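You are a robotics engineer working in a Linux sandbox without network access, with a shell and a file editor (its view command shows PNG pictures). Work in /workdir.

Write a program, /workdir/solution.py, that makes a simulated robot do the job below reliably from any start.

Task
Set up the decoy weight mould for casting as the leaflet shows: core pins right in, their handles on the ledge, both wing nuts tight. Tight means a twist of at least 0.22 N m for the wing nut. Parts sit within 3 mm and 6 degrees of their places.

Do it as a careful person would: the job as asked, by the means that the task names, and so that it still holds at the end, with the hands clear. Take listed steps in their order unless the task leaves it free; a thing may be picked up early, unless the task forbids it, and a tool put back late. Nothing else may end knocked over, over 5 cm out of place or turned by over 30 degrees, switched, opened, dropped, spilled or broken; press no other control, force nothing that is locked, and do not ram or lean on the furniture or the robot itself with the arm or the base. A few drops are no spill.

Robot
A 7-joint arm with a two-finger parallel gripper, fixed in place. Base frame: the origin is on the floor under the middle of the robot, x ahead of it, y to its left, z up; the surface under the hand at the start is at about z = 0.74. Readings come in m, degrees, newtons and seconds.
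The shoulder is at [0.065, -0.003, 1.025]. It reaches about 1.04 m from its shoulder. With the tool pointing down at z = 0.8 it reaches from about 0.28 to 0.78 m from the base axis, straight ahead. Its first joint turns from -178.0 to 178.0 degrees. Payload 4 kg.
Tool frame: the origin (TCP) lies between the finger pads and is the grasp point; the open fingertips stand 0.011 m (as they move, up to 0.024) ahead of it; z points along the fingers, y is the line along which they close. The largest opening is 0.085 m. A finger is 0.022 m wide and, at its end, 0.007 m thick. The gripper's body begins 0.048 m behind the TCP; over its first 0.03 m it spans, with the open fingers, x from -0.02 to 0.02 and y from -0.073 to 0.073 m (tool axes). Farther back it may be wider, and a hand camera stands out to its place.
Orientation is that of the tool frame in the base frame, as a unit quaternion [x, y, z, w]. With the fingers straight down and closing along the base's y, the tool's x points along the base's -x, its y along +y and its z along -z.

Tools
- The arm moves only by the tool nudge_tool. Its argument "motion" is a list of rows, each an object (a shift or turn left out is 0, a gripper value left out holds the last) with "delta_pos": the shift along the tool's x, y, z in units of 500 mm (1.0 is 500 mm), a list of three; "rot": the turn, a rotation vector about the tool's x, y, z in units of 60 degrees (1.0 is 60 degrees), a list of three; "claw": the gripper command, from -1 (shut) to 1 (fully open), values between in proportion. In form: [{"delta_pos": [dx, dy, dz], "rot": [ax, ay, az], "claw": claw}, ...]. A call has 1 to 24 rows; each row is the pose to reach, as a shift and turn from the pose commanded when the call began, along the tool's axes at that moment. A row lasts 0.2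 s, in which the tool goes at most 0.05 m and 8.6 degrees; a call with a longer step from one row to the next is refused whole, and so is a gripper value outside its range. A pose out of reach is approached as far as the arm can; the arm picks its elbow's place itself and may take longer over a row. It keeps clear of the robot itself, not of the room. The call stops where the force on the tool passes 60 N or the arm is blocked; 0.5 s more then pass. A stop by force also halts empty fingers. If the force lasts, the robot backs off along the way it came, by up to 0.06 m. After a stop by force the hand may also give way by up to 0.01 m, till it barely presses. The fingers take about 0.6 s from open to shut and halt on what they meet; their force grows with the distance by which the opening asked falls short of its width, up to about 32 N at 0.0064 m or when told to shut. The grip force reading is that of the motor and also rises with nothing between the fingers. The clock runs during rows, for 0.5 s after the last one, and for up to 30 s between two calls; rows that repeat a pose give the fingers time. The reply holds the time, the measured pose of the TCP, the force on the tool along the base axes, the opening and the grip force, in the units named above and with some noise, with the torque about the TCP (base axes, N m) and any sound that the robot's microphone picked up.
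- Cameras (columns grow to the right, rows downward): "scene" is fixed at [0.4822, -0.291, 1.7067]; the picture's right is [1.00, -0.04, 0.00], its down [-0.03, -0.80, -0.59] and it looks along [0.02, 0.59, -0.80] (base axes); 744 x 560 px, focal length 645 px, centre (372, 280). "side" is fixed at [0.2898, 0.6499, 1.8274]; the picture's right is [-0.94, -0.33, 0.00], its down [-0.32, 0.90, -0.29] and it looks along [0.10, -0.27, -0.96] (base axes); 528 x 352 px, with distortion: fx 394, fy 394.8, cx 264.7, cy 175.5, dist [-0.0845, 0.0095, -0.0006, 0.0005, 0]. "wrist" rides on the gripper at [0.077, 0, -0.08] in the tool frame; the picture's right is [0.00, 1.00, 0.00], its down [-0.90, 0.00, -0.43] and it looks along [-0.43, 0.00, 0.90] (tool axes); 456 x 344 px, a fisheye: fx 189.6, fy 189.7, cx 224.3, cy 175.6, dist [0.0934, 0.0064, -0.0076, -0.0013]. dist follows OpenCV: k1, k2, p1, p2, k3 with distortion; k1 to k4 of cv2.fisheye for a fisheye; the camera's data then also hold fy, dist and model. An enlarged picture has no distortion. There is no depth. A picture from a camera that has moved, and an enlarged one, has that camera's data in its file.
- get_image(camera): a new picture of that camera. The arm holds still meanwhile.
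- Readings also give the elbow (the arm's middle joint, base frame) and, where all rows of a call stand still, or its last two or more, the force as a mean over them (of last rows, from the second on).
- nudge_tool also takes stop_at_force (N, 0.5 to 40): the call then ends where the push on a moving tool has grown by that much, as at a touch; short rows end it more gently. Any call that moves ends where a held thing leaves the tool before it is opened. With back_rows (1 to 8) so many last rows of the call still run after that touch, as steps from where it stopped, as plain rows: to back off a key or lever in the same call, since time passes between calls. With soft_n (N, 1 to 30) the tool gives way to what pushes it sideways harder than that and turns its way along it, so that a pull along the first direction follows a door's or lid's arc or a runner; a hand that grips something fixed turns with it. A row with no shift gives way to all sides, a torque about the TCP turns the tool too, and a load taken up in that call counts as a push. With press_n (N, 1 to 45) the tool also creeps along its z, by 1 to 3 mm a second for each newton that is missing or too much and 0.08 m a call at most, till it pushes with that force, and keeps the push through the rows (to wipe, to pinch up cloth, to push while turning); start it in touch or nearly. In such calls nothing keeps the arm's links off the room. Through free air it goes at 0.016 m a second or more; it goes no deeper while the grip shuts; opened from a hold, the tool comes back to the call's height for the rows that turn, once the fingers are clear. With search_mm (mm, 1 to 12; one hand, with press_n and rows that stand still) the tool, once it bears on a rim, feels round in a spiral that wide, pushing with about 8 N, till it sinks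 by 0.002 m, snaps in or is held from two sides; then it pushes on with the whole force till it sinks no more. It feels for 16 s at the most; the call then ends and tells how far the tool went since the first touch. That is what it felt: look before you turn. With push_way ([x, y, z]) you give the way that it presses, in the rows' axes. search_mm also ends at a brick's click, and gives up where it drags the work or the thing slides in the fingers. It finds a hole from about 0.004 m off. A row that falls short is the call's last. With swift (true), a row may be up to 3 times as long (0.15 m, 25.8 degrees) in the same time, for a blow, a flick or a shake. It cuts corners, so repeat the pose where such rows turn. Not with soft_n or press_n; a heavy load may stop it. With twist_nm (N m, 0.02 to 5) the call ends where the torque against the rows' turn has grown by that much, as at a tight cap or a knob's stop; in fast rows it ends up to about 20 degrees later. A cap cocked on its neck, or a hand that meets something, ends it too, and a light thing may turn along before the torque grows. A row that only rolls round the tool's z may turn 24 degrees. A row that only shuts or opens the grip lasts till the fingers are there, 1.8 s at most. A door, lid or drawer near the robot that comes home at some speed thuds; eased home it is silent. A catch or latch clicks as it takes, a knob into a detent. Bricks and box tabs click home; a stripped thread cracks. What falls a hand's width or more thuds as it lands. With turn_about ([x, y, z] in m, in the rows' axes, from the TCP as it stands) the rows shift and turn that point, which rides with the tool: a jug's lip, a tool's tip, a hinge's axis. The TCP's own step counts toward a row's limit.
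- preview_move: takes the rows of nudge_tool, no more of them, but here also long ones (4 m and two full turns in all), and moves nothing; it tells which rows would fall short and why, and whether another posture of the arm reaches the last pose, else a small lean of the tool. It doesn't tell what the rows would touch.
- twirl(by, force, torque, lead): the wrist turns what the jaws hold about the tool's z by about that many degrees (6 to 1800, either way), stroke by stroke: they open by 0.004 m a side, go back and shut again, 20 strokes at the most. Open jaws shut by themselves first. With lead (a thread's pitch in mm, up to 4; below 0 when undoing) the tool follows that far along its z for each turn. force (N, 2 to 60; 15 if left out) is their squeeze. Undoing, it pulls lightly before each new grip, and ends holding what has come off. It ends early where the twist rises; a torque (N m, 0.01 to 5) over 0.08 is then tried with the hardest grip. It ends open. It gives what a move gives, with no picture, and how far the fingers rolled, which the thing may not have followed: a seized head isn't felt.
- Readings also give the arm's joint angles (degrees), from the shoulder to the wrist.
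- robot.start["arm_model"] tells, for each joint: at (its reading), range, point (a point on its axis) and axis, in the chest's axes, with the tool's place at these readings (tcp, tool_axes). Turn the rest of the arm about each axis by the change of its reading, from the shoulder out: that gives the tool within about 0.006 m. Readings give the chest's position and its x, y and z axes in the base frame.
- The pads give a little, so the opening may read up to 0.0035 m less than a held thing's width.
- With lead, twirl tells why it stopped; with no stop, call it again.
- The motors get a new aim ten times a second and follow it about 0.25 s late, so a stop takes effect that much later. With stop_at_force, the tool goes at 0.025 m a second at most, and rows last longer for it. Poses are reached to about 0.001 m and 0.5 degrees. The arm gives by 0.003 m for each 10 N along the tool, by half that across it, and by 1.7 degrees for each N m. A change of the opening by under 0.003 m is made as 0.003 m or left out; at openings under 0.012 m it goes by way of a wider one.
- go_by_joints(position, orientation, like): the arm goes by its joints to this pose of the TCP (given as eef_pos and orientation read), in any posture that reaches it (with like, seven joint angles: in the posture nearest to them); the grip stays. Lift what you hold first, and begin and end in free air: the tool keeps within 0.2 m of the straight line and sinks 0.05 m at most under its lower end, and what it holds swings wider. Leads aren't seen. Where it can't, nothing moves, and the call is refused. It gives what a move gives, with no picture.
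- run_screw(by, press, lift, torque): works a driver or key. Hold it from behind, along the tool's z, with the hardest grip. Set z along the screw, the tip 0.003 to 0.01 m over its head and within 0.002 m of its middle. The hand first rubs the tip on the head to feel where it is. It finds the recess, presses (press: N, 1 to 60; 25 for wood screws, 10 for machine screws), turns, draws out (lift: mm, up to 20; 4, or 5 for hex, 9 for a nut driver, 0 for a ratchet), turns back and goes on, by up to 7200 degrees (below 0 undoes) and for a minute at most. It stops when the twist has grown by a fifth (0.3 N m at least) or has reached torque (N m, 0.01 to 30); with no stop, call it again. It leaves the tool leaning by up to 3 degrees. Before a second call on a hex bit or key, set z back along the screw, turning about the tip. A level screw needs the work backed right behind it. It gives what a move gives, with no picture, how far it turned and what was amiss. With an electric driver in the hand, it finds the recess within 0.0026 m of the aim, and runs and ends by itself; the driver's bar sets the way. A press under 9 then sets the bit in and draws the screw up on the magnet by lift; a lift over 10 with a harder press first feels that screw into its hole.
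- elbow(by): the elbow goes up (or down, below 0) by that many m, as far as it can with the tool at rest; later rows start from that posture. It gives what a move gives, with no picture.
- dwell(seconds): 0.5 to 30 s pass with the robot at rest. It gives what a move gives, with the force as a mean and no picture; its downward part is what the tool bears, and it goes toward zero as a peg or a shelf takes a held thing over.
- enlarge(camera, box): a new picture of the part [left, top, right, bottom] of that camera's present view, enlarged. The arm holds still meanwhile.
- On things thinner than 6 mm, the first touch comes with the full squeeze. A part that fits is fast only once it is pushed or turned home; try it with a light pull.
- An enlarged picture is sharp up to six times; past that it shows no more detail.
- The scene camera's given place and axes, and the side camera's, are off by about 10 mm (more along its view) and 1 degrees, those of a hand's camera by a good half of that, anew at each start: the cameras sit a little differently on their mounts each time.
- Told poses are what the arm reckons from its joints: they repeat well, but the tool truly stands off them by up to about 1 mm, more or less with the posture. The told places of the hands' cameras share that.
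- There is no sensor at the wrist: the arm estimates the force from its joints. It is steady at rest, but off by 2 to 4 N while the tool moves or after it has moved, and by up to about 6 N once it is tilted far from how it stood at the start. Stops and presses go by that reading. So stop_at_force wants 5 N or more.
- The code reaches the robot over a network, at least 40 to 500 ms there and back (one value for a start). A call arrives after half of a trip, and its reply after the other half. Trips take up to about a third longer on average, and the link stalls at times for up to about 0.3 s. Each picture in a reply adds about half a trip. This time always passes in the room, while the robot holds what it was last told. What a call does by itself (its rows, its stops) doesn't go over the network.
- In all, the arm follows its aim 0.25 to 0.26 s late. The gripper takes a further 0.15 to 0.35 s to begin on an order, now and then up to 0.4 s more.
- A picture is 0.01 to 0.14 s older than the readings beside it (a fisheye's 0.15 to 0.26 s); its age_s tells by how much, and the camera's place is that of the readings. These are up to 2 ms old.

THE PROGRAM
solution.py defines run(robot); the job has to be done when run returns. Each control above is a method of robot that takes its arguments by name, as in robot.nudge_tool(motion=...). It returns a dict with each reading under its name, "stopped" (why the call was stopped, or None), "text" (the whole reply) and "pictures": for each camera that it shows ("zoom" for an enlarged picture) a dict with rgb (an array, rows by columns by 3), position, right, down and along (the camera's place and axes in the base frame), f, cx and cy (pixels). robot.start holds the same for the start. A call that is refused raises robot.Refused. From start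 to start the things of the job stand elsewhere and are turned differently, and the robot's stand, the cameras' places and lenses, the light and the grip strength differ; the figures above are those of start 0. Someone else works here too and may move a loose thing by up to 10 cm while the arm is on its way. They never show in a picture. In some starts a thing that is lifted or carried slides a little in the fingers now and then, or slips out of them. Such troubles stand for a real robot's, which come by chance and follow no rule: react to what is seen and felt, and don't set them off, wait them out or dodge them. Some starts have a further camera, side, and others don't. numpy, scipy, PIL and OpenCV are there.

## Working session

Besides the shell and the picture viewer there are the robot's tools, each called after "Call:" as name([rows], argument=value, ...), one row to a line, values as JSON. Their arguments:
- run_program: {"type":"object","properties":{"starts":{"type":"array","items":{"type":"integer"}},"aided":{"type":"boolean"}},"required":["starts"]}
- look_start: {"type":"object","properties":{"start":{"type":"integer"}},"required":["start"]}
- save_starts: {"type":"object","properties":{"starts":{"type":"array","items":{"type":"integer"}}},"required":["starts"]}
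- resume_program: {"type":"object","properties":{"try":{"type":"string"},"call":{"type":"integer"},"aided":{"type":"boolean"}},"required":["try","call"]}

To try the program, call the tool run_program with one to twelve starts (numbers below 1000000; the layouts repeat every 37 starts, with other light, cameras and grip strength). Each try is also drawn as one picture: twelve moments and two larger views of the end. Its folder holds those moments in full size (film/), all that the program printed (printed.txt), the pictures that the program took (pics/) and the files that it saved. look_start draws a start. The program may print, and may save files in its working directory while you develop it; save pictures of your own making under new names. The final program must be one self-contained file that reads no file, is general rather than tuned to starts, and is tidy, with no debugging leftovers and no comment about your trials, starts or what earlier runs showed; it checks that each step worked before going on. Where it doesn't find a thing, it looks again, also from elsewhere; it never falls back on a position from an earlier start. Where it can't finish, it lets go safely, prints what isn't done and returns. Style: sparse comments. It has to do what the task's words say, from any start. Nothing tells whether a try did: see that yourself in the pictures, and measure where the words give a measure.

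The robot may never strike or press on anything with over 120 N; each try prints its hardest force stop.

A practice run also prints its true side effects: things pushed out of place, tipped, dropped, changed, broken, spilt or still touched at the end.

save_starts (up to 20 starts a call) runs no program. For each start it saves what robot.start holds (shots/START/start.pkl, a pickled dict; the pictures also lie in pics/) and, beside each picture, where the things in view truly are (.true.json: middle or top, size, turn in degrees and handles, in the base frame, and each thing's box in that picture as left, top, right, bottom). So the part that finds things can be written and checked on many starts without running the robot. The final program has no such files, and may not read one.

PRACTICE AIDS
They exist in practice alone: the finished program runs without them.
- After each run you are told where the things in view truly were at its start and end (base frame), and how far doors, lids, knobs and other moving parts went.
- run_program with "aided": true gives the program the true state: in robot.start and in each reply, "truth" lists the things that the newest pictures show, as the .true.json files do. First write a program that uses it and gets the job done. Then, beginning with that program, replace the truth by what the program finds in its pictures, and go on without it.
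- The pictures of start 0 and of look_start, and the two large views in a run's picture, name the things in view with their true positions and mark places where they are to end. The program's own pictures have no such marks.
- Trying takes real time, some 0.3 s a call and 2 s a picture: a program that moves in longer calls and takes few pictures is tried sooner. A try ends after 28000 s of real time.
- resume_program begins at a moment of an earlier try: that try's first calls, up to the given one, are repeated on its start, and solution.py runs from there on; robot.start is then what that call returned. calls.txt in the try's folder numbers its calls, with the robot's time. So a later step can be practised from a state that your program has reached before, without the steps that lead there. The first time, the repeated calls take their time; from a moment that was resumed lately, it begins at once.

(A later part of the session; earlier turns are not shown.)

Call:
run_program(starts=[0,2,8,9,13,17], aided=true)

```text
start 0: the program ran to its end; ended at 2035 s after 1061 calls; force stops 0; side effects: none; picture: runs/017_start0/film.png
truly, at the start (base frame, m): guide pin middle [0.296, 0.581, 0.76], turned -44.0 degrees; guide pin middle [0.368, 0.511, 0.76], turned -44.0 degrees; core pin middle [0.169, 0.59, 0.748], turned 38.0 degrees; pouring cup middle [0.463, 0.556, 0.755], turned 3.0 degrees; core pin middle [0.227, 0.51, 0.748], turned 173.0 degrees; pouring cup middle [0.526, 0.652, 0.755], turned -75.0 degrees; core pin middle [0.271, 0.417, 0.748], turned 137.0 degrees; pouring cup middle [0.605, 0.422, 0.755], turned -33.0 degrees; core pin middle [0.312, 0.344, 0.748], turned -45.0 degrees; pouring cup middle [0.363, 0.696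, 0.755], turned -158.0 degrees; mould top middle [0.839, 0.153, 0.751], turned 109.0 degrees; brass collar middle [0.66, 0.397, 0.744], turned -163.0 degrees; brass collar middle [0.557, 0.098, 0.744], turned -126.0 degrees; wing nut middle [0.583, 0.164, 0.75], turned -171.0 degrees; wing nut middle [0.645, 0.013, 0.75], turned 89.0 degrees; pin block middle [0.347, 0.562, 0.746], turned -44.0 degrees
truly, at the end (base frame, m): guide pin middle [0.577, 0.294, 0.766], turned -89.0 degrees; guide pin middle [0.498, 0.413, 0.766], turned -74.0 degrees; core pin middle [0.169, 0.59, 0.748], turned 38.0 degrees; pouring cup middle [0.463, 0.556, 0.755], turned 3.0 degrees; core pin middle [0.227, 0.51, 0.748], turned 173.0 degrees; pouring cup middle [0.526, 0.652, 0.755], turned -75.0 degrees; core pin middle [0.284, 0.368, 0.748], turned 148.0 degrees; pouring cup middle [0.605, 0.422, 0.755], turned -33.0 degrees; core pin middle [0.492, 0.375, 0.766], turned -45.0 degrees; pouring cup middle [0.363, 0.696, 0.755], turned -158.0 degrees; mould top middle [0.839, 0.153, 0.751], turned 109.0 degrees; brass collar middle [0.66, 0.397, 0.744], turned -163.0 degrees; brass collar middle [0.557, 0.098, 0.744], turned -126.0 degrees; wing nut middle [0.583, 0.164, 0.75], turned -171.0 degrees; wing nut middle [0.645, 0.013, 0.75], turned 89.0 degrees; pin block middle [0.347, 0.562, 0.746], turned -44.0 degrees
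Stopped, as a core pin could not be taken. Not fitted: core pin, core pin, core pin, mould top, brass collar, brass collar, wing nut, wing nut, pouring cup, pouring cup, pouring cup, pouring cup.

start 2: the program crashed; ended at 335 s after 203 calls; force stops 0; side effects: mould nut0 is still touched; picture: runs/017_start2/film.png
truly, at the start (base frame, m): guide pin middle [0.475, 0.245, 0.756], turned -67.0 degrees; guide pin middle [0.54, 0.076, 0.76], turned -96.0 degrees; core pin middle [0.372, 0.314, 0.748], turned 134.0 degrees; pouring cup middle [0.508, 0.286, 0.755], turned -131.0 degrees; core pin middle [0.399, 0.212, 0.748], turned -147.0 degrees; pouring cup middle [0.604, -0.087, 0.755], turned 57.0 degrees; core pin middle [0.372, 0.12, 0.748], turned 59.0 degrees; pouring cup middle [0.342, -0.049, 0.755], turned -126.0 degrees; core pin middle [0.401, 0.022, 0.748], turned 56.0 degrees; pouring cup middle [0.526, -0.307, 0.755], turned 39.0 degrees; mould top middle [0.655, -0.473, 0.751], turned 8.0 degrees; brass collar middle [0.655, -0.036, 0.744], turned 8.0 degrees; brass collar middle [0.41, -0.484, 0.744], turned 93.0 degrees; wing nut middle [0.396, -0.339, 0.75], turned 119.0 degrees; wing nut middle [0.464, -0.525, 0.75], turned -53.0 degrees; pin block middle [0.567, 0.123, 0.746], turned -96.0 degrees
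truly, at the end (base frame, m): guide pin middle [0.516, -0.2, 0.766], turned -126.0 degrees; guide pin middle [0.544, -0.06, 0.766], turned -128.0 degrees; core pin middle [0.513, -0.178, 0.766], turned -90.0 degrees; pouring cup middle [0.508, 0.286, 0.755], turned -131.0 degrees; core pin middle [0.512, -0.146, 0.766], turned -91.0 degrees; pouring cup middle [0.604, -0.087, 0.755], turned 57.0 degrees; core pin middle [0.513, -0.114, 0.766], turned -91.0 degrees; pouring cup middle [0.342, -0.049, 0.755], turned -126.0 degrees; core pin middle [0.513, -0.082, 0.766], turned -90.0 degrees; pouring cup middle [0.526, -0.307, 0.755], turned 39.0 degrees; mould top middle [0.53, -0.13, 0.777], turned -90.0 degrees; brass collar middle [0.531, -0.038, 0.792], turned 9.0 degrees; brass collar middle [0.531, -0.223, 0.792], turned 123.0 degrees; wing nut middle [0.53, -0.038, 0.813], turned 106.0 degrees; wing nut middle [0.464, -0.525, 0.75], turned -53.0 degrees; pin block middle [0.567, 0.123, 0.746], turned -96.0 degrees
Traceback (most recent call last):
  File "solution.py", line 1528, in run
    job.finish()
    ~~~~~~~~~~^^
  File "solution.py", line 1510, in finish
    self.fit(*step, near)
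    ~~~~~~~~^^^^^^^^^^^^^
  File "solution.py", line 1473, in fit
    self.tighten(self.start_thread(goal))
    ~~~~~~~~~~~~^^^^^^^^^^^^^^^^^^^^^^^^^
  File "solution.py", line 1436, in tighten
    stopped = not arm.rows(sweep(roll - step) + [at(roll - step)] * (step < 0.3), loaded=True, twist_nm=0.7)
                                                ~~~~~~~~~~~~~~~~~~^~~~~~~~~~~~~~
TypeError: can't multiply sequence by non-int of type 'numpy.bool'

start 8: the program crashed; ended at 401 s after 209 calls; force stops 0; side effects: mould nut0 is still touched; picture: runs/017_start8/film.png
truly, at the start (base frame, m): guide pin middle [0.369, 0.521, 0.76], turned -65.0 degrees; guide pin middle [0.662, 0.328, 0.756], turned -177.0 degrees; core pin middle [0.279, 0.412, 0.748], turned 97.0 degrees; pouring cup middle [0.506, 0.168, 0.755], turned -47.0 degrees; core pin middle [0.32, 0.339, 0.748], turned -56.0 degrees; pouring cup middle [0.511, 0.437, 0.751], turned -63.0 degrees; core pin middle [0.352, 0.298, 0.748], turned -42.0 degrees; pouring cup middle [0.417, 0.205, 0.755], turned 119.0 degrees; core pin middle [0.392, 0.266, 0.748], turned -42.0 degrees; pouring cup middle [0.621, 0.438, 0.755], turned -161.0 degrees; mould top middle [0.964, 0.046, 0.751], turned -91.0 degrees; brass collar middle [0.764, 0.066, 0.744], turned 146.0 degrees; brass collar middle [0.761, 0.293, 0.744], turned 22.0 degrees; wing nut middle [0.742, 0.014, 0.75], turned -120.0 degrees; wing nut middle [0.751, -0.136, 0.75], turned -52.0 degrees
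truly, at the end (base frame, m): guide pin middle [0.604, 0.307, 0.766], turned -177.0 degrees; core pin middle [0.665, 0.201, 0.766], turned -44.0 degrees; pouring cup middle [0.506, 0.168, 0.755], turned -47.0 degrees; core pin middle [0.643, 0.224, 0.766], turned -45.0 degrees; pouring cup middle [0.511, 0.437, 0.751], turned -63.0 degrees; core pin middle [0.619, 0.247, 0.766], turned -46.0 degrees; pouring cup middle [0.417, 0.205, 0.755], turned 119.0 degrees; core pin middle [0.597, 0.269, 0.766], turned -46.0 degrees; pouring cup middle [0.621, 0.438, 0.755], turned -161.0 degrees; mould top middle [0.644, 0.248, 0.777], turned 135.0 degrees; brass collar middle [0.709, 0.183, 0.792], turned 147.0 degrees; brass collar middle [0.579, 0.313, 0.792], turned 22.0 degrees; wing nut middle [0.578, 0.313, 0.813], turned 118.0 degrees; wing nut middle [0.751, -0.136, 0.75], turned -52.0 degrees; pin block middle [0.41, 0.485, 0.746], turned -65.0 degrees; decoy weight mould leaflet middle [0.855, 0.451, 0.873], turned -49.0 degrees
Traceback (most recent call last):
  File "solution.py", line 1528, in run
    job.finish()
    ~~~~~~~~~~^^
  File "solution.py", line 1510, in finish
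    self.fit(*step, near)
    ~~~~~~~~^^^^^^^^^^^^^
  File "solution.py", line 1473, in fit
    self.tighten(self.start_thread(goal))
    ~~~~~~~~~~~~^^^^^^^^^^^^^^^^^^^^^^^^^
  File "solution.py", line 1436, in tighten
    stopped = not arm.rows(sweep(roll - step) + [at(roll - step)] * (step < 0.3), loaded=True, twist_nm=0.7)
                                                ~~~~~~~~~~~~~~~~~~^~~~~~~~~~~~~~
TypeError: can't multiply sequence by non-int of type 'numpy.bool'

start 9: the program ran to its end; ended at 2615 s after 1275 calls; force stops 0; side effects: none; picture: runs/017_start9/film.png
truly, at the start (base frame, m): guide pin middle [0.509, 0.533, 0.76], turned -60.0 degrees; guide pin middle [0.559, 0.446, 0.76], turned -60.0 degrees; core pin middle [0.252, 0.419, 0.748], turned -160.0 degrees; pouring cup middle [0.453, 0.207, 0.755], turned 112.0 degrees; core pin middle [0.354, 0.394, 0.748], turned -73.0 degrees; pouring cup middle [0.306, 0.568, 0.755], turned 30.0 degrees; core pin middle [0.413, 0.364, 0.748], turned -41.0 degrees; pouring cup middle [0.78, 0.292, 0.755], turned -141.0 degrees; core pin middle [0.455, 0.287, 0.748], turned -28.0 degrees; pouring cup middle [0.582, 0.19, 0.755], turned 79.0 degrees; mould top middle [0.97, 0.034, 0.751], turned -171.0 degrees; brass collar middle [0.829, 0.313, 0.744], turned -13.0 degrees; brass collar middle [0.616, 0.063, 0.744], turned -103.0 degrees; wing nut middle [0.704, -0.011, 0.75], turned 144.0 degrees; wing nut middle [0.714, 0.047, 0.75], turned -32.0 degrees
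truly, at the end (base frame, m): guide pin middle [0.64, 0.342, 0.766], turned -75.0 degrees; core pin middle [0.7, 0.237, 0.766], turned -46.0 degrees; pouring cup middle [0.453, 0.207, 0.755], turned 112.0 degrees; core pin middle [0.677, 0.26, 0.766], turned -46.0 degrees; pouring cup middle [0.306, 0.568, 0.755], turned 30.0 degrees; core pin middle [0.655, 0.282, 0.766], turned -46.0 degrees; pouring cup middle [0.78, 0.292, 0.755], turned -141.0 degrees; core pin middle [0.632, 0.305, 0.766], turned -46.0 degrees; pouring cup middle [0.582, 0.19, 0.755], turned 79.0 degrees; mould top middle [0.709, 0.203, 0.782], turned 78.0 degrees; brass collar middle [0.829, 0.313, 0.744], turned -13.0 degrees; brass collar middle [0.616, 0.063, 0.744], turned -103.0 degrees; wing nut middle [0.704, -0.011, 0.75], turned 144.0 degrees; wing nut middle [0.714, 0.047, 0.75], turned -32.0 degrees
Stopped, as a mould top was not found. Not fitted: mould top, brass collar, brass collar, wing nut, wing nut, pouring cup, pouring cup, pouring cup, pouring cup.

start 13: the program ran to its end; ended at 1220 s after 860 calls; force stops 0; side effects: none; picture: runs/017_start13/film.png
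truly, at the start (base frame, m): guide pin middle [0.38, 0.537, 0.76], turned -34.0 degrees; guide pin middle [0.463, 0.481, 0.76], turned -34.0 degrees; core pin middle [0.276, 0.511, 0.748], turned 63.0 degrees; pouring cup middle [0.576, 0.464, 0.755], turned 18.0 degrees; core pin middle [0.3, 0.406, 0.748], turned -20.0 degrees; pouring cup middle [0.535, 0.576, 0.755], turned 179.0 degrees; core pin middle [0.364, 0.383, 0.748], turned -38.0 degrees; pouring cup middle [0.526, 0.231, 0.755], turned -47.0 degrees; core pin middle [0.421, 0.264, 0.748], turned -13.0 degrees; pouring cup middle [0.489, 0.301, 0.755], turned -42.0 degrees; mould top middle [0.954, 0.085, 0.751], turned -56.0 degrees; brass collar middle [0.74, 0.164, 0.744], turned 66.0 degrees; brass collar middle [0.628, 0.159, 0.744], turned 174.0 degrees; wing nut middle [0.587, 0.129, 0.75], turned 156.0 degrees; wing nut middle [0.727, 0.054, 0.75], turned -89.0 degrees
truly, at the end (base frame, m): guide pin middle [0.683, 0.259, 0.766], turned -64.0 degrees; guide pin middle [0.604, 0.378, 0.766], turned -49.0 degrees; core pin middle [0.665, 0.272, 0.766], turned -45.0 degrees; pouring cup middle [0.576, 0.464, 0.755], turned 18.0 degrees; core pin middle [0.642, 0.294, 0.766], turned -46.0 degrees; pouring cup middle [0.535, 0.576, 0.755], turned 179.0 degrees; core pin middle [0.62, 0.317, 0.766], turned -45.0 degrees; pouring cup middle [0.526, 0.231, 0.755], turned -47.0 degrees; core pin middle [0.598, 0.34, 0.766], turned -45.0 degrees; pouring cup middle [0.489, 0.301, 0.755], turned -42.0 degrees; mould top middle [0.844, 0.072, 0.751], turned -121.0 degrees; brass collar middle [0.74, 0.164, 0.744], turned 66.0 degrees; brass collar middle [0.628, 0.159, 0.744], turned 174.0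 degrees; wing nut middle [0.587, 0.129, 0.75], turned 156.0 degrees; wing nut middle [0.727, 0.054, 0.75], turned -89.0 degrees; decoy weight mould leaflet middle [0.834, 0.481, 0.873], turned -26.0 degrees
Stopped, as a mould top could not be taken. Not fitted: mould top, brass collar, brass collar, wing nut, wing nut, pouring cup, pouring cup, pouring cup, pouring cup.

start 17: the program ran to its end; ended at 1888 s after 1039 calls; force stops 0; side effects: none; picture: runs/017_start17/film.png
truly, at the start (base frame, m): guide pin middle [0.351, 0.485, 0.756], turned 133.0 degrees; guide pin middle [0.385, 0.516, 0.76], turned -47.0 degrees; core pin middle [0.176, 0.489, 0.748], turned 178.0 degrees; pouring cup middle [0.482, 0.566, 0.755], turned 33.0 degrees; core pin middle [0.27, 0.48, 0.748], turned -60.0 degrees; pouring cup middle [0.611, 0.454, 0.755], turned 160.0 degrees; core pin middle [0.306, 0.371, 0.748], turned -33.0 degrees; pouring cup middle [0.472, 0.249, 0.755], turned -142.0 degrees; core pin middle [0.406, 0.385, 0.748], turned 145.0 degrees; pouring cup middle [0.188, 0.381, 0.755], turned 57.0 degrees; mould top middle [0.789, 0.13, 0.751], turned 130.0 degrees; brass collar middle [0.449, 0.117, 0.744], turned 177.0 degrees; brass collar middle [0.599, -0.025, 0.744], turned -17.0 degrees; wing nut middle [0.691, 0.078, 0.75], turned 55.0 degrees; wing nut middle [0.68, -0.079, 0.75], turned -2.0 degrees
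truly, at the end (base frame, m): guide pin middle [0.612, 0.259, 0.766], turned 118.0 degrees; guide pin middle [0.533, 0.377, 0.766], turned -77.0 degrees; core pin middle [0.176, 0.489, 0.748], turned 178.0 degrees; pouring cup middle [0.482, 0.566, 0.755], turned 33.0 degrees; core pin middle [0.27, 0.48, 0.748], turned -60.0 degrees; pouring cup middle [0.611, 0.454, 0.755], turned 160.0 degrees; core pin middle [0.306, 0.371, 0.748], turned -33.0 degrees; pouring cup middle [0.472, 0.249, 0.755], turned -142.0 degrees; core pin middle [0.372, 0.369, 0.748], turned 140.0 degrees; pouring cup middle [0.188, 0.381, 0.755], turned 57.0 degrees; mould top middle [0.789, 0.13, 0.751], turned 130.0 degrees; brass collar middle [0.449, 0.117, 0.744], turned 177.0 degrees; brass collar middle [0.599, -0.025, 0.744], turned -17.0 degrees; wing nut middle [0.691, 0.078, 0.75], turned 55.0 degrees; wing nut middle [0.68, -0.079, 0.75], turned -2.0 degrees; pin block middle [0.367, 0.568, 0.746], turned -47.0 degrees
Stopped, as a core pin could not be taken. Not fitted: core pin, core pin, core pin, core pin, mould top, brass collar, brass collar, wing nut, wing nut, pouring cup, pouring cup, pouring cup, pouring cup.
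```

```bash
cd /workdir && wc -l src/*.py && cat src/a_head.py
```

```text
  108 src/a_head.py
  141 src/b_view.py
  207 src/c_things.py
  145 src/d_spot.py
  107 src/e_arm.py
   70 src/f_room.py
  272 src/g_cell.py
  226 src/h_hand.py
  241 src/i_job.py
 1517 total
"""Sets up the decoy weight mould: guide pins, core pins, top, collars, wing nuts, pouring cups."""
import itertools

import cv2
import numpy as np
from scipy.optimize import least_squares
from scipy.spatial.transform import Rotation

EX, EY, EZ = np.eye(3)
PAIR = np.array([-1.0, 1.0])
DEG = np.pi / 180

# Robot, in m. Hand measures are in the tool frame.
SHOULDER = np.array([0.06, 0.0, 1.025])
UPPER_ARM, FOREARM, HAND = 0.4208, 0.3143, 0.3095
REACH = 0.730
OPEN = 0.085
CAM_AT = np.array([0.077, 0.0, -0.08])
CAM_AXES = Rotation.from_matrix([[0, -0.9027, -0.4304], [1, 0, 0], [0, -0.4304, 0.9027]]).as_matrix()
BENCH = 0.74

# Mould, from the middle of the lower half's face: x along it, y away from the ledge.
FACE = 0.026
PIN_HOLES = np.array([[-0.070, 0.014, 0], [0.070, -0.014, 0]])
STUDS = np.array([[-0.092, 0, 0], [0.092, 0, 0]])
STUD_TOP = 0.038
CAVITIES = np.array([[x, 0, 0] for x in (-0.048, -0.016, 0.016, 0.048)])
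TOP_THICK = 0.022
PITCH, TIGHT = 0.00125, 0.22


class Trouble(Exception):
    pass


class Slipped(Trouble):
    pass


def wrap(angle, period=2 * np.pi):
    return (angle + period / 2) % period - period / 2


def unit(v):
    return v / max(np.linalg.norm(v), 1e-12)


def turn(vector):
    return Rotation.from_rotvec(vector).as_matrix()


def rotvec(R):
    return Rotation.from_matrix(R).as_rotvec()


def heading(angle):
    return np.array([np.cos(angle), np.sin(angle), 0.0])


def bearing(v):
    return np.arctan2(v[1], v[0])


def apart(a, b):
    return np.hypot(a[0] - b[0], a[1] - b[1])


def swing(a, b):
    """The smallest rotation vector that takes direction a to direction b."""
    axis = np.cross(a, b)
    return unit(axis) * np.arctan2(np.linalg.norm(axis), np.dot(a, b))


class Pose:
    def __init__(self, p, R=None):
        self.p = np.array(p, float)
        self.R = np.eye(3) if R is None else R

    def __call__(self, points):
        return np.asarray(points) @ self.R.T + self.p

    def __mul__(self, other):
        return Pose(self(other.p), self.R @ other.R)

    def inv(self):
        return Pose(-self.p @ self.R, self.R.T)

    def local(self, points):
        return (np.asarray(points) - self.p) @ self.R

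    def shifted(self, by):
        return Pose(self.p + by, self.R)

    def nudged(self, x):
        return Pose(self.p + x[:3], turn(x[3:6]) @ self.R)


def between(a, b, share):
    return a.nudged(np.r_[b.p - a.p, rotvec(b.R @ a.R.T)] * share)


def flat(p, yaw=0.0):
    return Pose(p, turn(yaw * EZ))


def downward(yaw, lean=(0, 0, 0)):
    """Tool axes with the fingers down and the camera's side towards yaw, then leant."""
    return turn(np.array(lean, float)) @ turn(yaw * EZ) @ np.diag([1.0, -1.0, -1.0])
```

```bash
cd /workdir && cat src/i_job.py
```

```text
def leant(pose, pivot):
    """The pose, leant about the pivot towards the robot as little as the arm needs."""
    axis = np.cross(heading(bearing(pivot - SHOULDER)), EZ)
    options = [Pose(pivot, turn(lean * DEG * axis)) * pose.shifted(-pivot) for lean in np.arange(0, 12, 0.25)]
    return next((option for option in options if reachable(option, REACH - 0.003)), options[-1])


class Job(Handler):
    """The leaflet's steps."""

    def __init__(self, robot):
        super().__init__(robot)
        self.steps = [(kind, i) for kind in (Pin, Core, Top, Collar, Nut, Cup) for i in range(kind.count)]
        self.fitted = {}

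    def fetch(self, kind, goals, near):
        """Takes a thing of the kind in such a way that it can be brought to one of the goals; gives that goal."""
        leans = np.array([0, 4, 8]) * DEG if kind is Nut else LEANS
        for attempt in range(10):
            thing, view = self.find(kind, near)
            near = thing.middle()
            plan = self.plan(thing, goals, kind.entry + 0.008, leans, kind.roll)
            if plan is not None:
                if self.pick(thing, view, *plan[:2]):
                    return plan[2]
                continue
            blocker, way = None, [near]
            if kind is Top and apart(near, SHOULDER) > 0.7:
                blocker, way = self.draw_nearer(thing, view)
            elif not self.shift(thing, view):
                others = [t for t in self.things if not t.done and t is not thing and not isinstance(t, Block)]
                blocker = min(others, key=lambda t: min(s.distance(near) for s in t.shape()), default=None)
            if blocker is not None:
                self.shift(*self.find(type(blocker), blocker.middle()), way)
            near = thing.middle()
        raise Trouble(f'a {kind.name} could not be taken')

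    def sight(self, point):
        """How far the mould stands off its reckoned place, as seen from where the hand is now."""
        view = self.arm.look((point + self.base.pose.p) / 2, 0.11)
        edges = np.vstack([self.seen(view, thing) for thing in self.things if thing.done and thing is not self.leaflet])
        here = Pose(point)
        edges = placed(edges, here.inv())
        x, share = fit_edges([view], lambda x: [placed(edges, here.nudged(x))], [0.001] * 3 + [0.002] * 3, (5, 4, 3, 2, 2))
        dbg('sight', view.n, np.round(x * 1e3, 2), share)  #DBG
        dbg_mark(view, placed(edges, here.nudged(x)))  #DBG
        return x[:3]

    def aim(self, goal):
        """Gives the tool's pose with the held thing home, from a look at it and one at the mould."""
        if not self.in_hand():
            raise Trouble(f'a {self.held.name} sits askew in the fingers')
        tool = goal.shifted(self.sight(goal.p)) * self.hold.inv()
        if not reachable(tool, REACH + 0.004) or clearance([tool], hand_balls(self.arm.width), self.solids())[0] < -0.002:
            raise Trouble(f'a {self.held.name} slid too far in the fingers')
        return tool

    def insert(self, goal):
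        """Lowers the held thing into its place, feeling for it if need be, and lets go."""
        arm, thing = self.arm, self.held
        for attempt in range(3):
            tool = self.aim(goal)
            # A core pin comes down short of its place, so that its handle clears the mould's edge.
            short = tool.shifted(-(0.003 + 0.001 * attempt) * goal.R[:, 1]) if isinstance(thing, Core) else tool
            arm.line(short.shifted((thing.entry + 0.003) * EZ), 0.002, rest=1)
            down = [short.shifted(z * EZ) for z in np.linspace(thing.entry + 0.001, 0.002, int(thing.entry / 0.002) + 1)]
            arm.rows(down + [tool.shifted(z * EZ) for z in (0.002, 0.0005, -0.001)], stop_at_force=7)
            self.keep()
            gap = (arm.pose.p - tool.p)[2]
            dbg('down', np.round(goal.local((arm.pose * self.hold).p) * 1e3, 2), gap)  #DBG
            search = thing.round and attempt > 0 and gap > thing.entry - 0.003
            if search:
                arm.rows([arm.aim] * 4, True, press_n=8, search_mm=1 + 2 * attempt, push_way=(-arm.pose.R[2]).tolist())
            if search or 0.0015 < gap < thing.entry - 0.003:
                arm.rise(tool.p[2] - arm.pose.p[2] - 0.008, 0.002, stop_at_force=18)
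            self.keep()
            if (arm.pose.p - tool.p)[2] < 0.0018 and apart(arm.pose.p, tool.p) < (0.006 if search else 0.0025):
                return self.let_go()
            arm.line(tool.shifted((thing.entry + 0.007) * EZ), 0.005, loaded=True)
            self.keep()
        raise Trouble(f'a {thing.name} would not go in')

    def start_thread(self, goal):
        """Sets the held nut on its stud and turns it till it holds against a light pull; gives the stud's place."""
        arm = self.arm
        for attempt in range(3):
            tool = self.aim(goal)
            stud = (tool * self.hold).p
            arm.line(tool.shifted((Nut.entry + 0.003) * EZ), 0.002, rest=1)
            arm.line(tool, 0.002, stop_at_force=6)
            self.keep()
            dbg('on stud', np.round(goal.local((arm.pose * self.hold).p) * 1e3, 2))  #DBG
            start, pivot = arm.pose, stud + Nut.entry * EZ
            angles = np.arange(0, min(attitude(start)[1] + 95 * DEG, np.pi), 7.5 * DEG)
            arm.rows([leant(flat(pivot, -a) * start.shifted(-pivot), pivot) for a in angles],
                     press_n=6 + 3 * attempt, push_way=(-start.R[2]).tolist())
            low = arm.pose.p[2]
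            arm.rise(0.006, 0.001, stop_at_force=12)
            self.keep()
            dbg('pull', arm.pose.p[2] - low, 'sank', start.p[2] - low)  #DBG
            if arm.pose.p[2] - low < 0.002:
                return stud
            arm.rise(0.005)
            arm.line(tool.shifted((Nut.entry + 0.007) * EZ))
            self.keep()
        raise Trouble('a wing nut would not take the thread')

    def tighten(self, stud):
        """Runs the nut down by half turns till the torque shows that it is tight."""
        arm, nut = self.arm, self.held
        self.held, nut.pose = None, Pose(stud)
        out, high, idle, careful = bearing(stud - SHOULDER), Nut.entry - 0.0006, [], False
        point, width, past = nut.holds
        upright = Pose(stud + (point[2] - past + fingertip(width)) * EZ, downward(out))
        home = leant(upright.shifted(high * EZ), stud + (high + 0.003) * EZ).shifted(-high * EZ)

        def at(roll):
            return Pose(home.p + high * EZ, home.R @ turn(-roll * EZ))

        def rolled():
            return -bearing(home.R.T @ arm.pose.R[:, 0])

        def sweep(end):
            return [at(roll) for roll in np.linspace(rolled(), end, int(abs(end - rolled()) / (15 * DEG)) + 2)]

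        arm.grip(0.054)
        arm.line(at(rolled()), 0.003, loaded=True)
        for stroke in range(24):
            if stroke:
                arm.grip(0.054)
            first = wrap(rolled() - 30 * DEG, np.pi) + 30 * DEG
            arm.rows(sweep(first), loaded=True)
            if np.linalg.norm(arm.pose.p - at(first).p) > 0.0012:
                arm.line(at(first), rest=1)
            idle.append(arm.twist)
            arm.aim = arm.pose
            arm.grip(0)
            if arm.width < 0.008:
                raise Trouble('a wing nut is not on its stud')
            firm = 0
            while rolled() > -(86 + 40 * bool(firm)) * DEG:
                roll = rolled()
                step = 2.5 * DEG if firm else 15 * DEG if careful or high < 0.0014 else roll + np.pi / 2
                stopped = not arm.rows(sweep(roll - step) + [at(roll - step)] * (step < 0.3), loaded=True, twist_nm=0.7)
                high = max(high - PITCH * (roll - rolled()) / (2 * np.pi), 0.0)
                careful = careful or stopped
                firm = firm + 1 if arm.twist - np.mean(idle) > TIGHT + 0.1 else 0
                dbg('twist', arm.twist, np.mean(idle), 'high', high, 'stroke', stroke, firm) if firm or stopped else 0  #DBG
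                if firm == 3:
                    nut.pose = flat(stud, bearing(arm.pose.R[:, 0]))
                    arm.grip(0.045)
                    arm.rise(0.04, loaded=True)
                    arm.read(arm.call('elbow', by=0.2))
                    return
        raise Trouble('a wing nut would not get tight')

    def confirm(self, thing, goal):
        """Whether a picture, from where the hand is or from above, shows the thing at the goal."""
        half = max(0.035, 1.9 * thing.size)
        turns = (0, 12, -12, 24, 36) if isinstance(thing, Nut) else (0,)
        for again in (False, True):
            view = self.view(goal(thing.height * EZ), max(0.17, 1.6 * half), half) if again else self.arm.look(goal.p, half)
            for angle in turns if view else ():
                thing.pose = start = goal * flat([0, 0, 0], angle * DEG)
                edges = placed(self.seen(view, thing), start.inv())
                sigma = [0.001, 0.001, 0.0005, 0, 0, 0 if thing.round else 0.05]
                pose, share = fit_pose([view], lambda eye: edges, start, sigma, (14, 10, 8, 6, 4, 3, 2))
                dbg('confirm', view.n, thing.name, angle, np.round(goal.local(pose.p) * 1e3, 2), share, _truth(self, thing))  #DBG
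                if share > thing.sure and np.linalg.norm(pose.p - goal.p) < 0.0025:
                    thing.pose = start
                    return True
        return False

    def fit(self, kind, index, near):
        goals = [self.base.pose * flat(kind.places[index], a * DEG) for a in range(0, 360, kind.spin)]
        goal = self.fetch(kind, goals, goals[0].p if near is None else near)
        thing = self.held
        self.travel((goal * self.hold.inv()).shifted((kind.entry + 0.007) * EZ))
        dbg_state(self)  #DBG
        if kind is Nut:
            self.tighten(self.start_thread(goal))
            goal = Pose(goal.p, thing.pose.R)
        else:
            self.insert(goal)
        if not self.confirm(thing, goal):
            raise Trouble(f'a {kind.name} is not seen in its place')
        thing.done = True
        self.fitted[kind, index] = thing

    def recover(self, trouble):
        """Frees the hand after a mishap; gives the place where the thing concerned may lie."""
        arm, thing = self.arm, self.held
        if thing is None:
            arm.rise(0.04)
            return None
        if arm.width > 0.002:
            try:
                arm.rise(0.02)
                self.put_back()
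                return thing.middle()
            except Slipped:
                pass
        thing.pose, self.held = flat([*arm.pose.p[:2], self.bench]), None
        arm.read(arm.call('dwell', seconds=2))
        return thing.middle()

    def finish(self):
        if self.base is None:
            self.find_mould()
            self.survey([kind for kind in KINDS if kind is not Block])
        for step in self.steps:
            near = None
            for attempt in range(8):
                if step in self.fitted:
                    break
                dbg_state(self)  #DBG
                try:
                    self.fit(*step, near)
                except Trouble as trouble:
                    dbg('TROUBLE', trouble)  #DBG
                    dbg_state(self)  #DBG
                    if attempt == 7:
                        raise
                    near = self.recover(trouble)

    def withdraw(self):
        if self.held is not None:
            self.recover(None)
        self.arm.grip(max(self.arm.width, 0.03))
        self.arm.line(within_reach(self.arm.pose.shifted(0.12 * EZ)), 0.03)


def run(robot):
    job = Job(robot)
    try:
        job.finish()
        print('The mould is set up.')
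    except (Trouble, robot.Refused) as trouble:
        left = [kind.name for kind, i in job.steps if (kind, i) not in job.fitted]
        print(f'Stopped, as {trouble}. Not fitted: {", ".join(left)}.')
    job.withdraw()
```

```bash
cd /workdir && cat src/h_hand.py
```

```text
LEANS = np.array([0, 4, -4, 8, -8, 13, -13, 18, -18, 24, -22, 30, 37, 44, 52]) * DEG


def centred(hold, thing):
    """A thing's pose in the tool once the fingers have drawn it to their middle and squared it."""
    point = hold(thing.holds[0])
    if thing.round:
        axis = hold.R[:, 2]
        R = turn(swing(axis, unit(axis * [1, 0, 1]))) @ hold.R
    else:
        across = hold.R[:, 1 - thing.axis]
        R = turn(swing(across, np.sign(across[1]) * EY)) @ hold.R
    return Pose(point * [1, 0, 1] - R @ thing.holds[0], R)


class Handler(Cell):
    """Picks things up and sets them down."""

    def grips(self, thing, lean):
        """Tool poses that hold the thing where it lies, leant about the closing line with the camera upward."""
        point, width, past = thing.holds
        point, upright = thing.pose(point), abs(thing.pose.R[2, 2]) > 0.8
        if thing.round and upright:
            yaws = np.arange(0, 360, 15) * DEG
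        else:
            yaws = bearing(thing.pose.R[:, thing.axis if upright else 2]) + np.array([0, np.pi])
        side = -0.0066 * np.clip(lean / (25 * DEG), -1, 1) * upright
        low = max(point[2] - past, self.level(point, thing) + 0.001)
        anchor = np.array([*point[:2], low + (0.011 - abs(side)) * abs(np.sin(lean))])
        axes = [downward(yaw) @ turn(lean * EY) for yaw in yaws]
        return [Pose(anchor - R @ [side, 0, fingertip(width)], R) for R in axes]

    def ranked(self, poses, thing, slack, rise, roll=0.0):
        """The poses that the hand can come down to from that high, opened by slack, as (cost, index)."""
        width = thing.holds[1]
        usable = [i for i, pose in enumerate(poses) if abs(attitude(pose)[1]) < 155 * DEG
                  and all(reachable(pose.shifted(z * EZ), REACH - 0.004) for z in (0, rise))]
        if not usable:
            return []
        balls, solids = np.vstack([hand_balls(width), hand_balls(width + slack)]), self.solids(thing)
        gaps = np.min([clearance([poses[i].shifted(z * EZ) for i in usable], balls, solids, self.bench - 0.006)
                       for z in np.linspace(0, rise, 4)], 0)
        lowest = clearance([poses[i] for i in usable], balls[balls[:, 3] > 0.01], [], self.bench)
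        return sorted((0.002 / gap + 0.2 * (attitude(poses[i])[1] - roll) ** 2, i)
                      for i, gap in zip(usable, np.minimum(gaps, lowest - 0.004)) if gap > 0.0005)

    def plan(self, thing, goals, rise, leans=LEANS, roll=0.0):
        """A grip that suits both the thing as it lies and one of the goals: the grip, its slack and the goal."""
        for lean in leans:
            grips = self.grips(thing, lean)
            for slack in (0.018, 0.011, 0.006):
                options = []
                for cost, i in self.ranked(grips, thing, slack, 0.04)[:1 if len(grips) > 2 else 2]:
                    inside = thing.pose.inv() * grips[i]
                    places = self.ranked([goal * inside for goal in goals], thing, 0.005, rise, roll)
                    options += [(cost + more, i, j) for more, j in places[:1]]
                if options:
                    cost, i, j = min(options)
                    dbg('plan', thing.name, 'lean', lean / DEG, 'slack', slack, 'cost', cost)  #DBG
                    return grips[i], slack, goals[j]
        return None

    def bare_spots(self, thing, avoid=()):
        """A few bare spots of the bench, best first, clear of the points to avoid."""
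        here = thing.middle()
        gaps = clearance([Pose(p) for p in self.spots], np.array([[0, 0, 0.01, 0]]), self.solids(thing))
        costs = [apart(p, here) + apart(p, self.base.pose.p) - 4 * min(gap, 0.09) + abs(apart(p, SHOULDER) - 0.55)
                 for p, gap in zip(self.spots, gaps)]
        spots = []
        for p in self.spots[np.argsort(costs)]:
            if all(apart(p, q) > 0.08 for q in spots) and all(apart(p, q) > 0.15 for q in avoid):
                spots.append(p)
        return spots[:6]

    def resting_places(self, thing, spot, rest):
        out = bearing(spot - SHOULDER) - thing.axis * np.pi / 2
        yaws = (-70, 70, -35, 35) if rest else range(0, 360, 15) if thing.round or thing.rest else (0, -40, 40, -80, 80, 180)
        goals = [flat(spot, out + yaw * DEG) * thing.rests[rest][0] for yaw in yaws]
        balls = np.vstack([solid.balls() for solid in thing.solids])
        return [goal for goal, gap in zip(goals, clearance(goals, balls, self.solids(thing))) if gap > 0.015]

    def shift(self, thing, above, avoid=()):
        """Brings the thing to a bare spot, upright if it can, where it is easier to take. False if there is no way."""
        for rest in (0, 1)[:1 + bool(thing.rest)]:
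            for spot in self.bare_spots(thing, avoid):
                goals = self.resting_places(thing, spot, rest)
                plan = self.plan(thing, goals, 0.03) if goals else None
                if plan is not None:
                    if self.pick(thing, above, *plan[:2]):
                        self.set_down(plan[2])
                        thing.rest = rest
                    return True
        return False

    def set_down(self, goal):
        tool = goal * self.hold.inv()
        self.travel(tool.shifted(0.025 * EZ))
        self.arm.line(tool.shifted(-0.002 * EZ), 0.003, stop_at_force=6)
        self.let_go()

    def put_back(self):
        """Sets the held thing down on a bare spot, tilted as it hangs."""
        thing = self.held
        thing.pose = self.arm.pose * self.hold
        balls = np.vstack([solid.balls() for solid in thing.solids])
        for spot in self.bare_spots(thing):
            goals = [flat(spot, yaw * DEG) * Pose([0, 0, 0], thing.pose.R) for yaw in range(0, 360, 15)]
            goals = [goal.shifted(-clearance([goal], balls, [], self.bench) * EZ) for goal in goals]
            goals = [goal for goal, gap in zip(goals, clearance(goals, balls, self.solids())) if gap > 0.015]
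            for _, i in self.ranked([goal * self.hold.inv() for goal in goals], thing, 0.005, 0.03):
                return self.set_down(goals[i])
        self.arm.rise(-0.15, 0.004, stop_at_force=6)
        self.let_go()

    def seen(self, view, thing):
        """The thing's edges, in the base frame, that the view shows."""
        edges = placed(thing.outline(thing.pose.local(view.cam.p)), thing.pose)
        edges = edges[view.inside(view.px(edges[:, :3]), 3)]
        cover = fingers(view.tool, self.arm.width) + self.solids(thing)
        if self.held not in (None, thing):
            cover += self.held.shape()
        return unhidden(edges, view.cam.p, cover)

    def close_in(self, thing, above, pose, width):
        """Goes to the pose and fixes the thing's place from there and the view above. False if it has been moved."""
        self.travel(pose, width)
        view = self.arm.look(thing.middle(), max(0.035, 1.9 * thing.size))
        shapes = [placed(self.seen(v, thing), thing.pose.inv()) for v in (above, view)]
        turning = 0.03 if thing.rests[thing.rest][1] else 0
        start, share = snap(view, lambda eye: shapes[1], thing.pose, [0.001, 0.001, 0, 0, 0, turning], 0.004)
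        x, both = fit_edges([above, view], lambda x: [placed(s, thing.pose.nudged(x)) for s in shapes],
                            [0.001, 0.001, 0.002, 0, 0, turning], (10, 8, 6, 4, 3, 2))
        dbg('standoff', view.n, thing.name, 'snap', np.round((start.p - thing.pose.p) * 1e3, 2), share, 'both', np.round(x * 1e3, 2), both, _truth(self, thing))  #DBG
        if share > 0.2:
            thing.pose = thing.pose.nudged(x)
        return share > 0.2

    def pick(self, thing, above, grip, slack):
        """Takes the thing, which the view above shows. False if it is no longer there or isn't caught."""
        arm, width = self.arm, thing.holds[1]
        inside = thing.pose.inv() * grip
        if not self.close_in(thing, above, grip.shifted(0.04 * EZ), max(width + slack, 0.045)):
            return False
        grip = thing.pose * inside
        arm.set_claw(width + slack)
        arm.line(grip.shifted(0.022 * EZ), rest=1)
        if arm.line(grip, 0.006, rest=1, stop_at_force=8):
            self.hold = centred(arm.pose.inv() * thing.pose, thing)
            arm.grip(0)
            dbg('gripped', arm.width, 'off', np.round(grip.local(arm.pose.p) * 1e3, 2))  #DBG
            if width - 0.0045 < arm.width < width + 0.002:
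                self.held, self.squeezed = thing, arm.width
                arm.rise(0.04)
                self.keep()
                return True
            arm.grip(width + slack)
        arm.line(grip.shifted(0.04 * EZ), 0.02)
        return False

    def in_hand(self):
        """Looks how the held thing sits, and takes over a slide. False if it can't be made out."""
        arm, thing = self.arm, self.held
        thing.pose = arm.pose * self.hold
        view = arm.look(thing.middle(), max(0.028, 1.9 * thing.size))
        pivot = Pose(self.hold(thing.holds[0]))
        edges = placed(self.seen(view, thing), (view.tool * pivot).inv())
        x, share = fit_edges([view], lambda x: [placed(edges, view.tool * pivot.nudged(x))],
                             [0.002, 0.0005, 0.002, 0.01, 0.06, 0.01], (12, 10, 8, 6, 4, 3, 2))
        dbg('in hand', view.n, thing.name, np.round(x[:3] * 1e3, 2), np.round(x[3:] / DEG, 1), share, _truth(self, thing))  #DBG
        dbg_mark(view, placed(edges, view.tool * pivot.nudged(x)))  #DBG
        if np.linalg.norm(x[:3]) > 0.0016 or abs(x[4]) * max(thing.size, 0.015) > 0.001:
            self.hold = pivot.nudged(x * [1, 0, 1, 0, 1, 0]) * pivot.inv() * self.hold
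        thing.pose = arm.pose * self.hold
        return share > 0.3

    def let_go(self):
        arm, thing = self.arm, self.held
        thing.pose, self.held = arm.pose * self.hold, None
        arm.grip(thing.holds[1] + 0.005)
        arm.rise(0.04, loaded=True)

    def draw_nearer(self, top, above):
        """Hooks the far side of the top with the open fingers and slides it towards the robot.

        Gives the thing that is in the way, if any.
        """
        side = np.sign(top.pose.R[:, 1] @ (top.pose.p - SHOULDER))
        start = flat(top.pose.p, bearing(side * top.pose.R[:, 1]))
        for lean in np.arange(26, 60, 4) * DEG:
            R = downward(0) @ turn(lean * EY)
            hook = Pose([0.026 + 0.014 * np.tan(lean), 0, 0.008] - R @ [-0.011, 0, fingertip(0.08)], R)
            behind = start * hook.shifted(0.012 * EX)
            if reachable(behind.shifted(0.05 * EZ), REACH - 0.005):
                break
        hand = hand_balls(0.08)
        body = np.vstack([top.solids[0].at(start.inv() * top.pose).balls(), np.c_[hook(hand[:, :3]), hand[:, 3]]])

        def awkward(pose):
            grips = [(tilt, grip) for tilt in LEANS[LEANS >= 0] for grip in self.grips(Top(pose * start.inv() * top.pose), tilt)]
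            return min(tilt + 30 * max(np.linalg.norm(wrist_of(grip) - SHOULDER) - 0.7, 0) for tilt, grip in grips)

        options = []
        for curve in (0, 4, -4, 8, -8):
            path = list(itertools.accumulate([start] + [flat([-0.01, 0, 0], 0.01 * curve)] * 22, Pose.__mul__))
            gaps = {thing: clearance(path, body, thing.shape()) for thing in self.things if thing is not top}
            for n in range(2, len(path), 2):
                blocker = min(gaps, key=lambda thing: gaps[thing][1:n + 1].min())
                blocked = gaps[blocker][1:n + 1].min() < 0.008
                if not reachable(path[n] * hook) or blocked and (blocker.done or isinstance(blocker, Block)):
                    break
                options.append((awkward(path[n]) + 0.02 * n + blocked, path[:n + 1], blocker if blocked else None))
        if not options:
            raise Trouble('the mould top is out of reach')
        cost, path, blocker = min(options, key=lambda option: option[0])
        dbg('draw', cost, len(path), bearing(start.local(path[-1].R[:, 0] + start.p)) / DEG, blocker and blocker.name)  #DBG
        if blocker is not None:
            return blocker, [pose.p for pose in path]
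        before = top.pose
        if self.close_in(top, above, behind.shifted(0.05 * EZ), 0.08):
            fix = top.pose * before.inv()
            self.arm.line(fix * behind, 0.006, stop_at_force=8)
            self.arm.rows([fix * pose * hook for pose in path], stop_at_force=25)
            top.pose = self.arm.pose * hook.inv() * start.inv() * before
            self.arm.line(self.arm.pose.shifted(0.006 * path[-1].R[:, 0]))
            self.arm.rise(0.05, 0.02)
        return None, []
```

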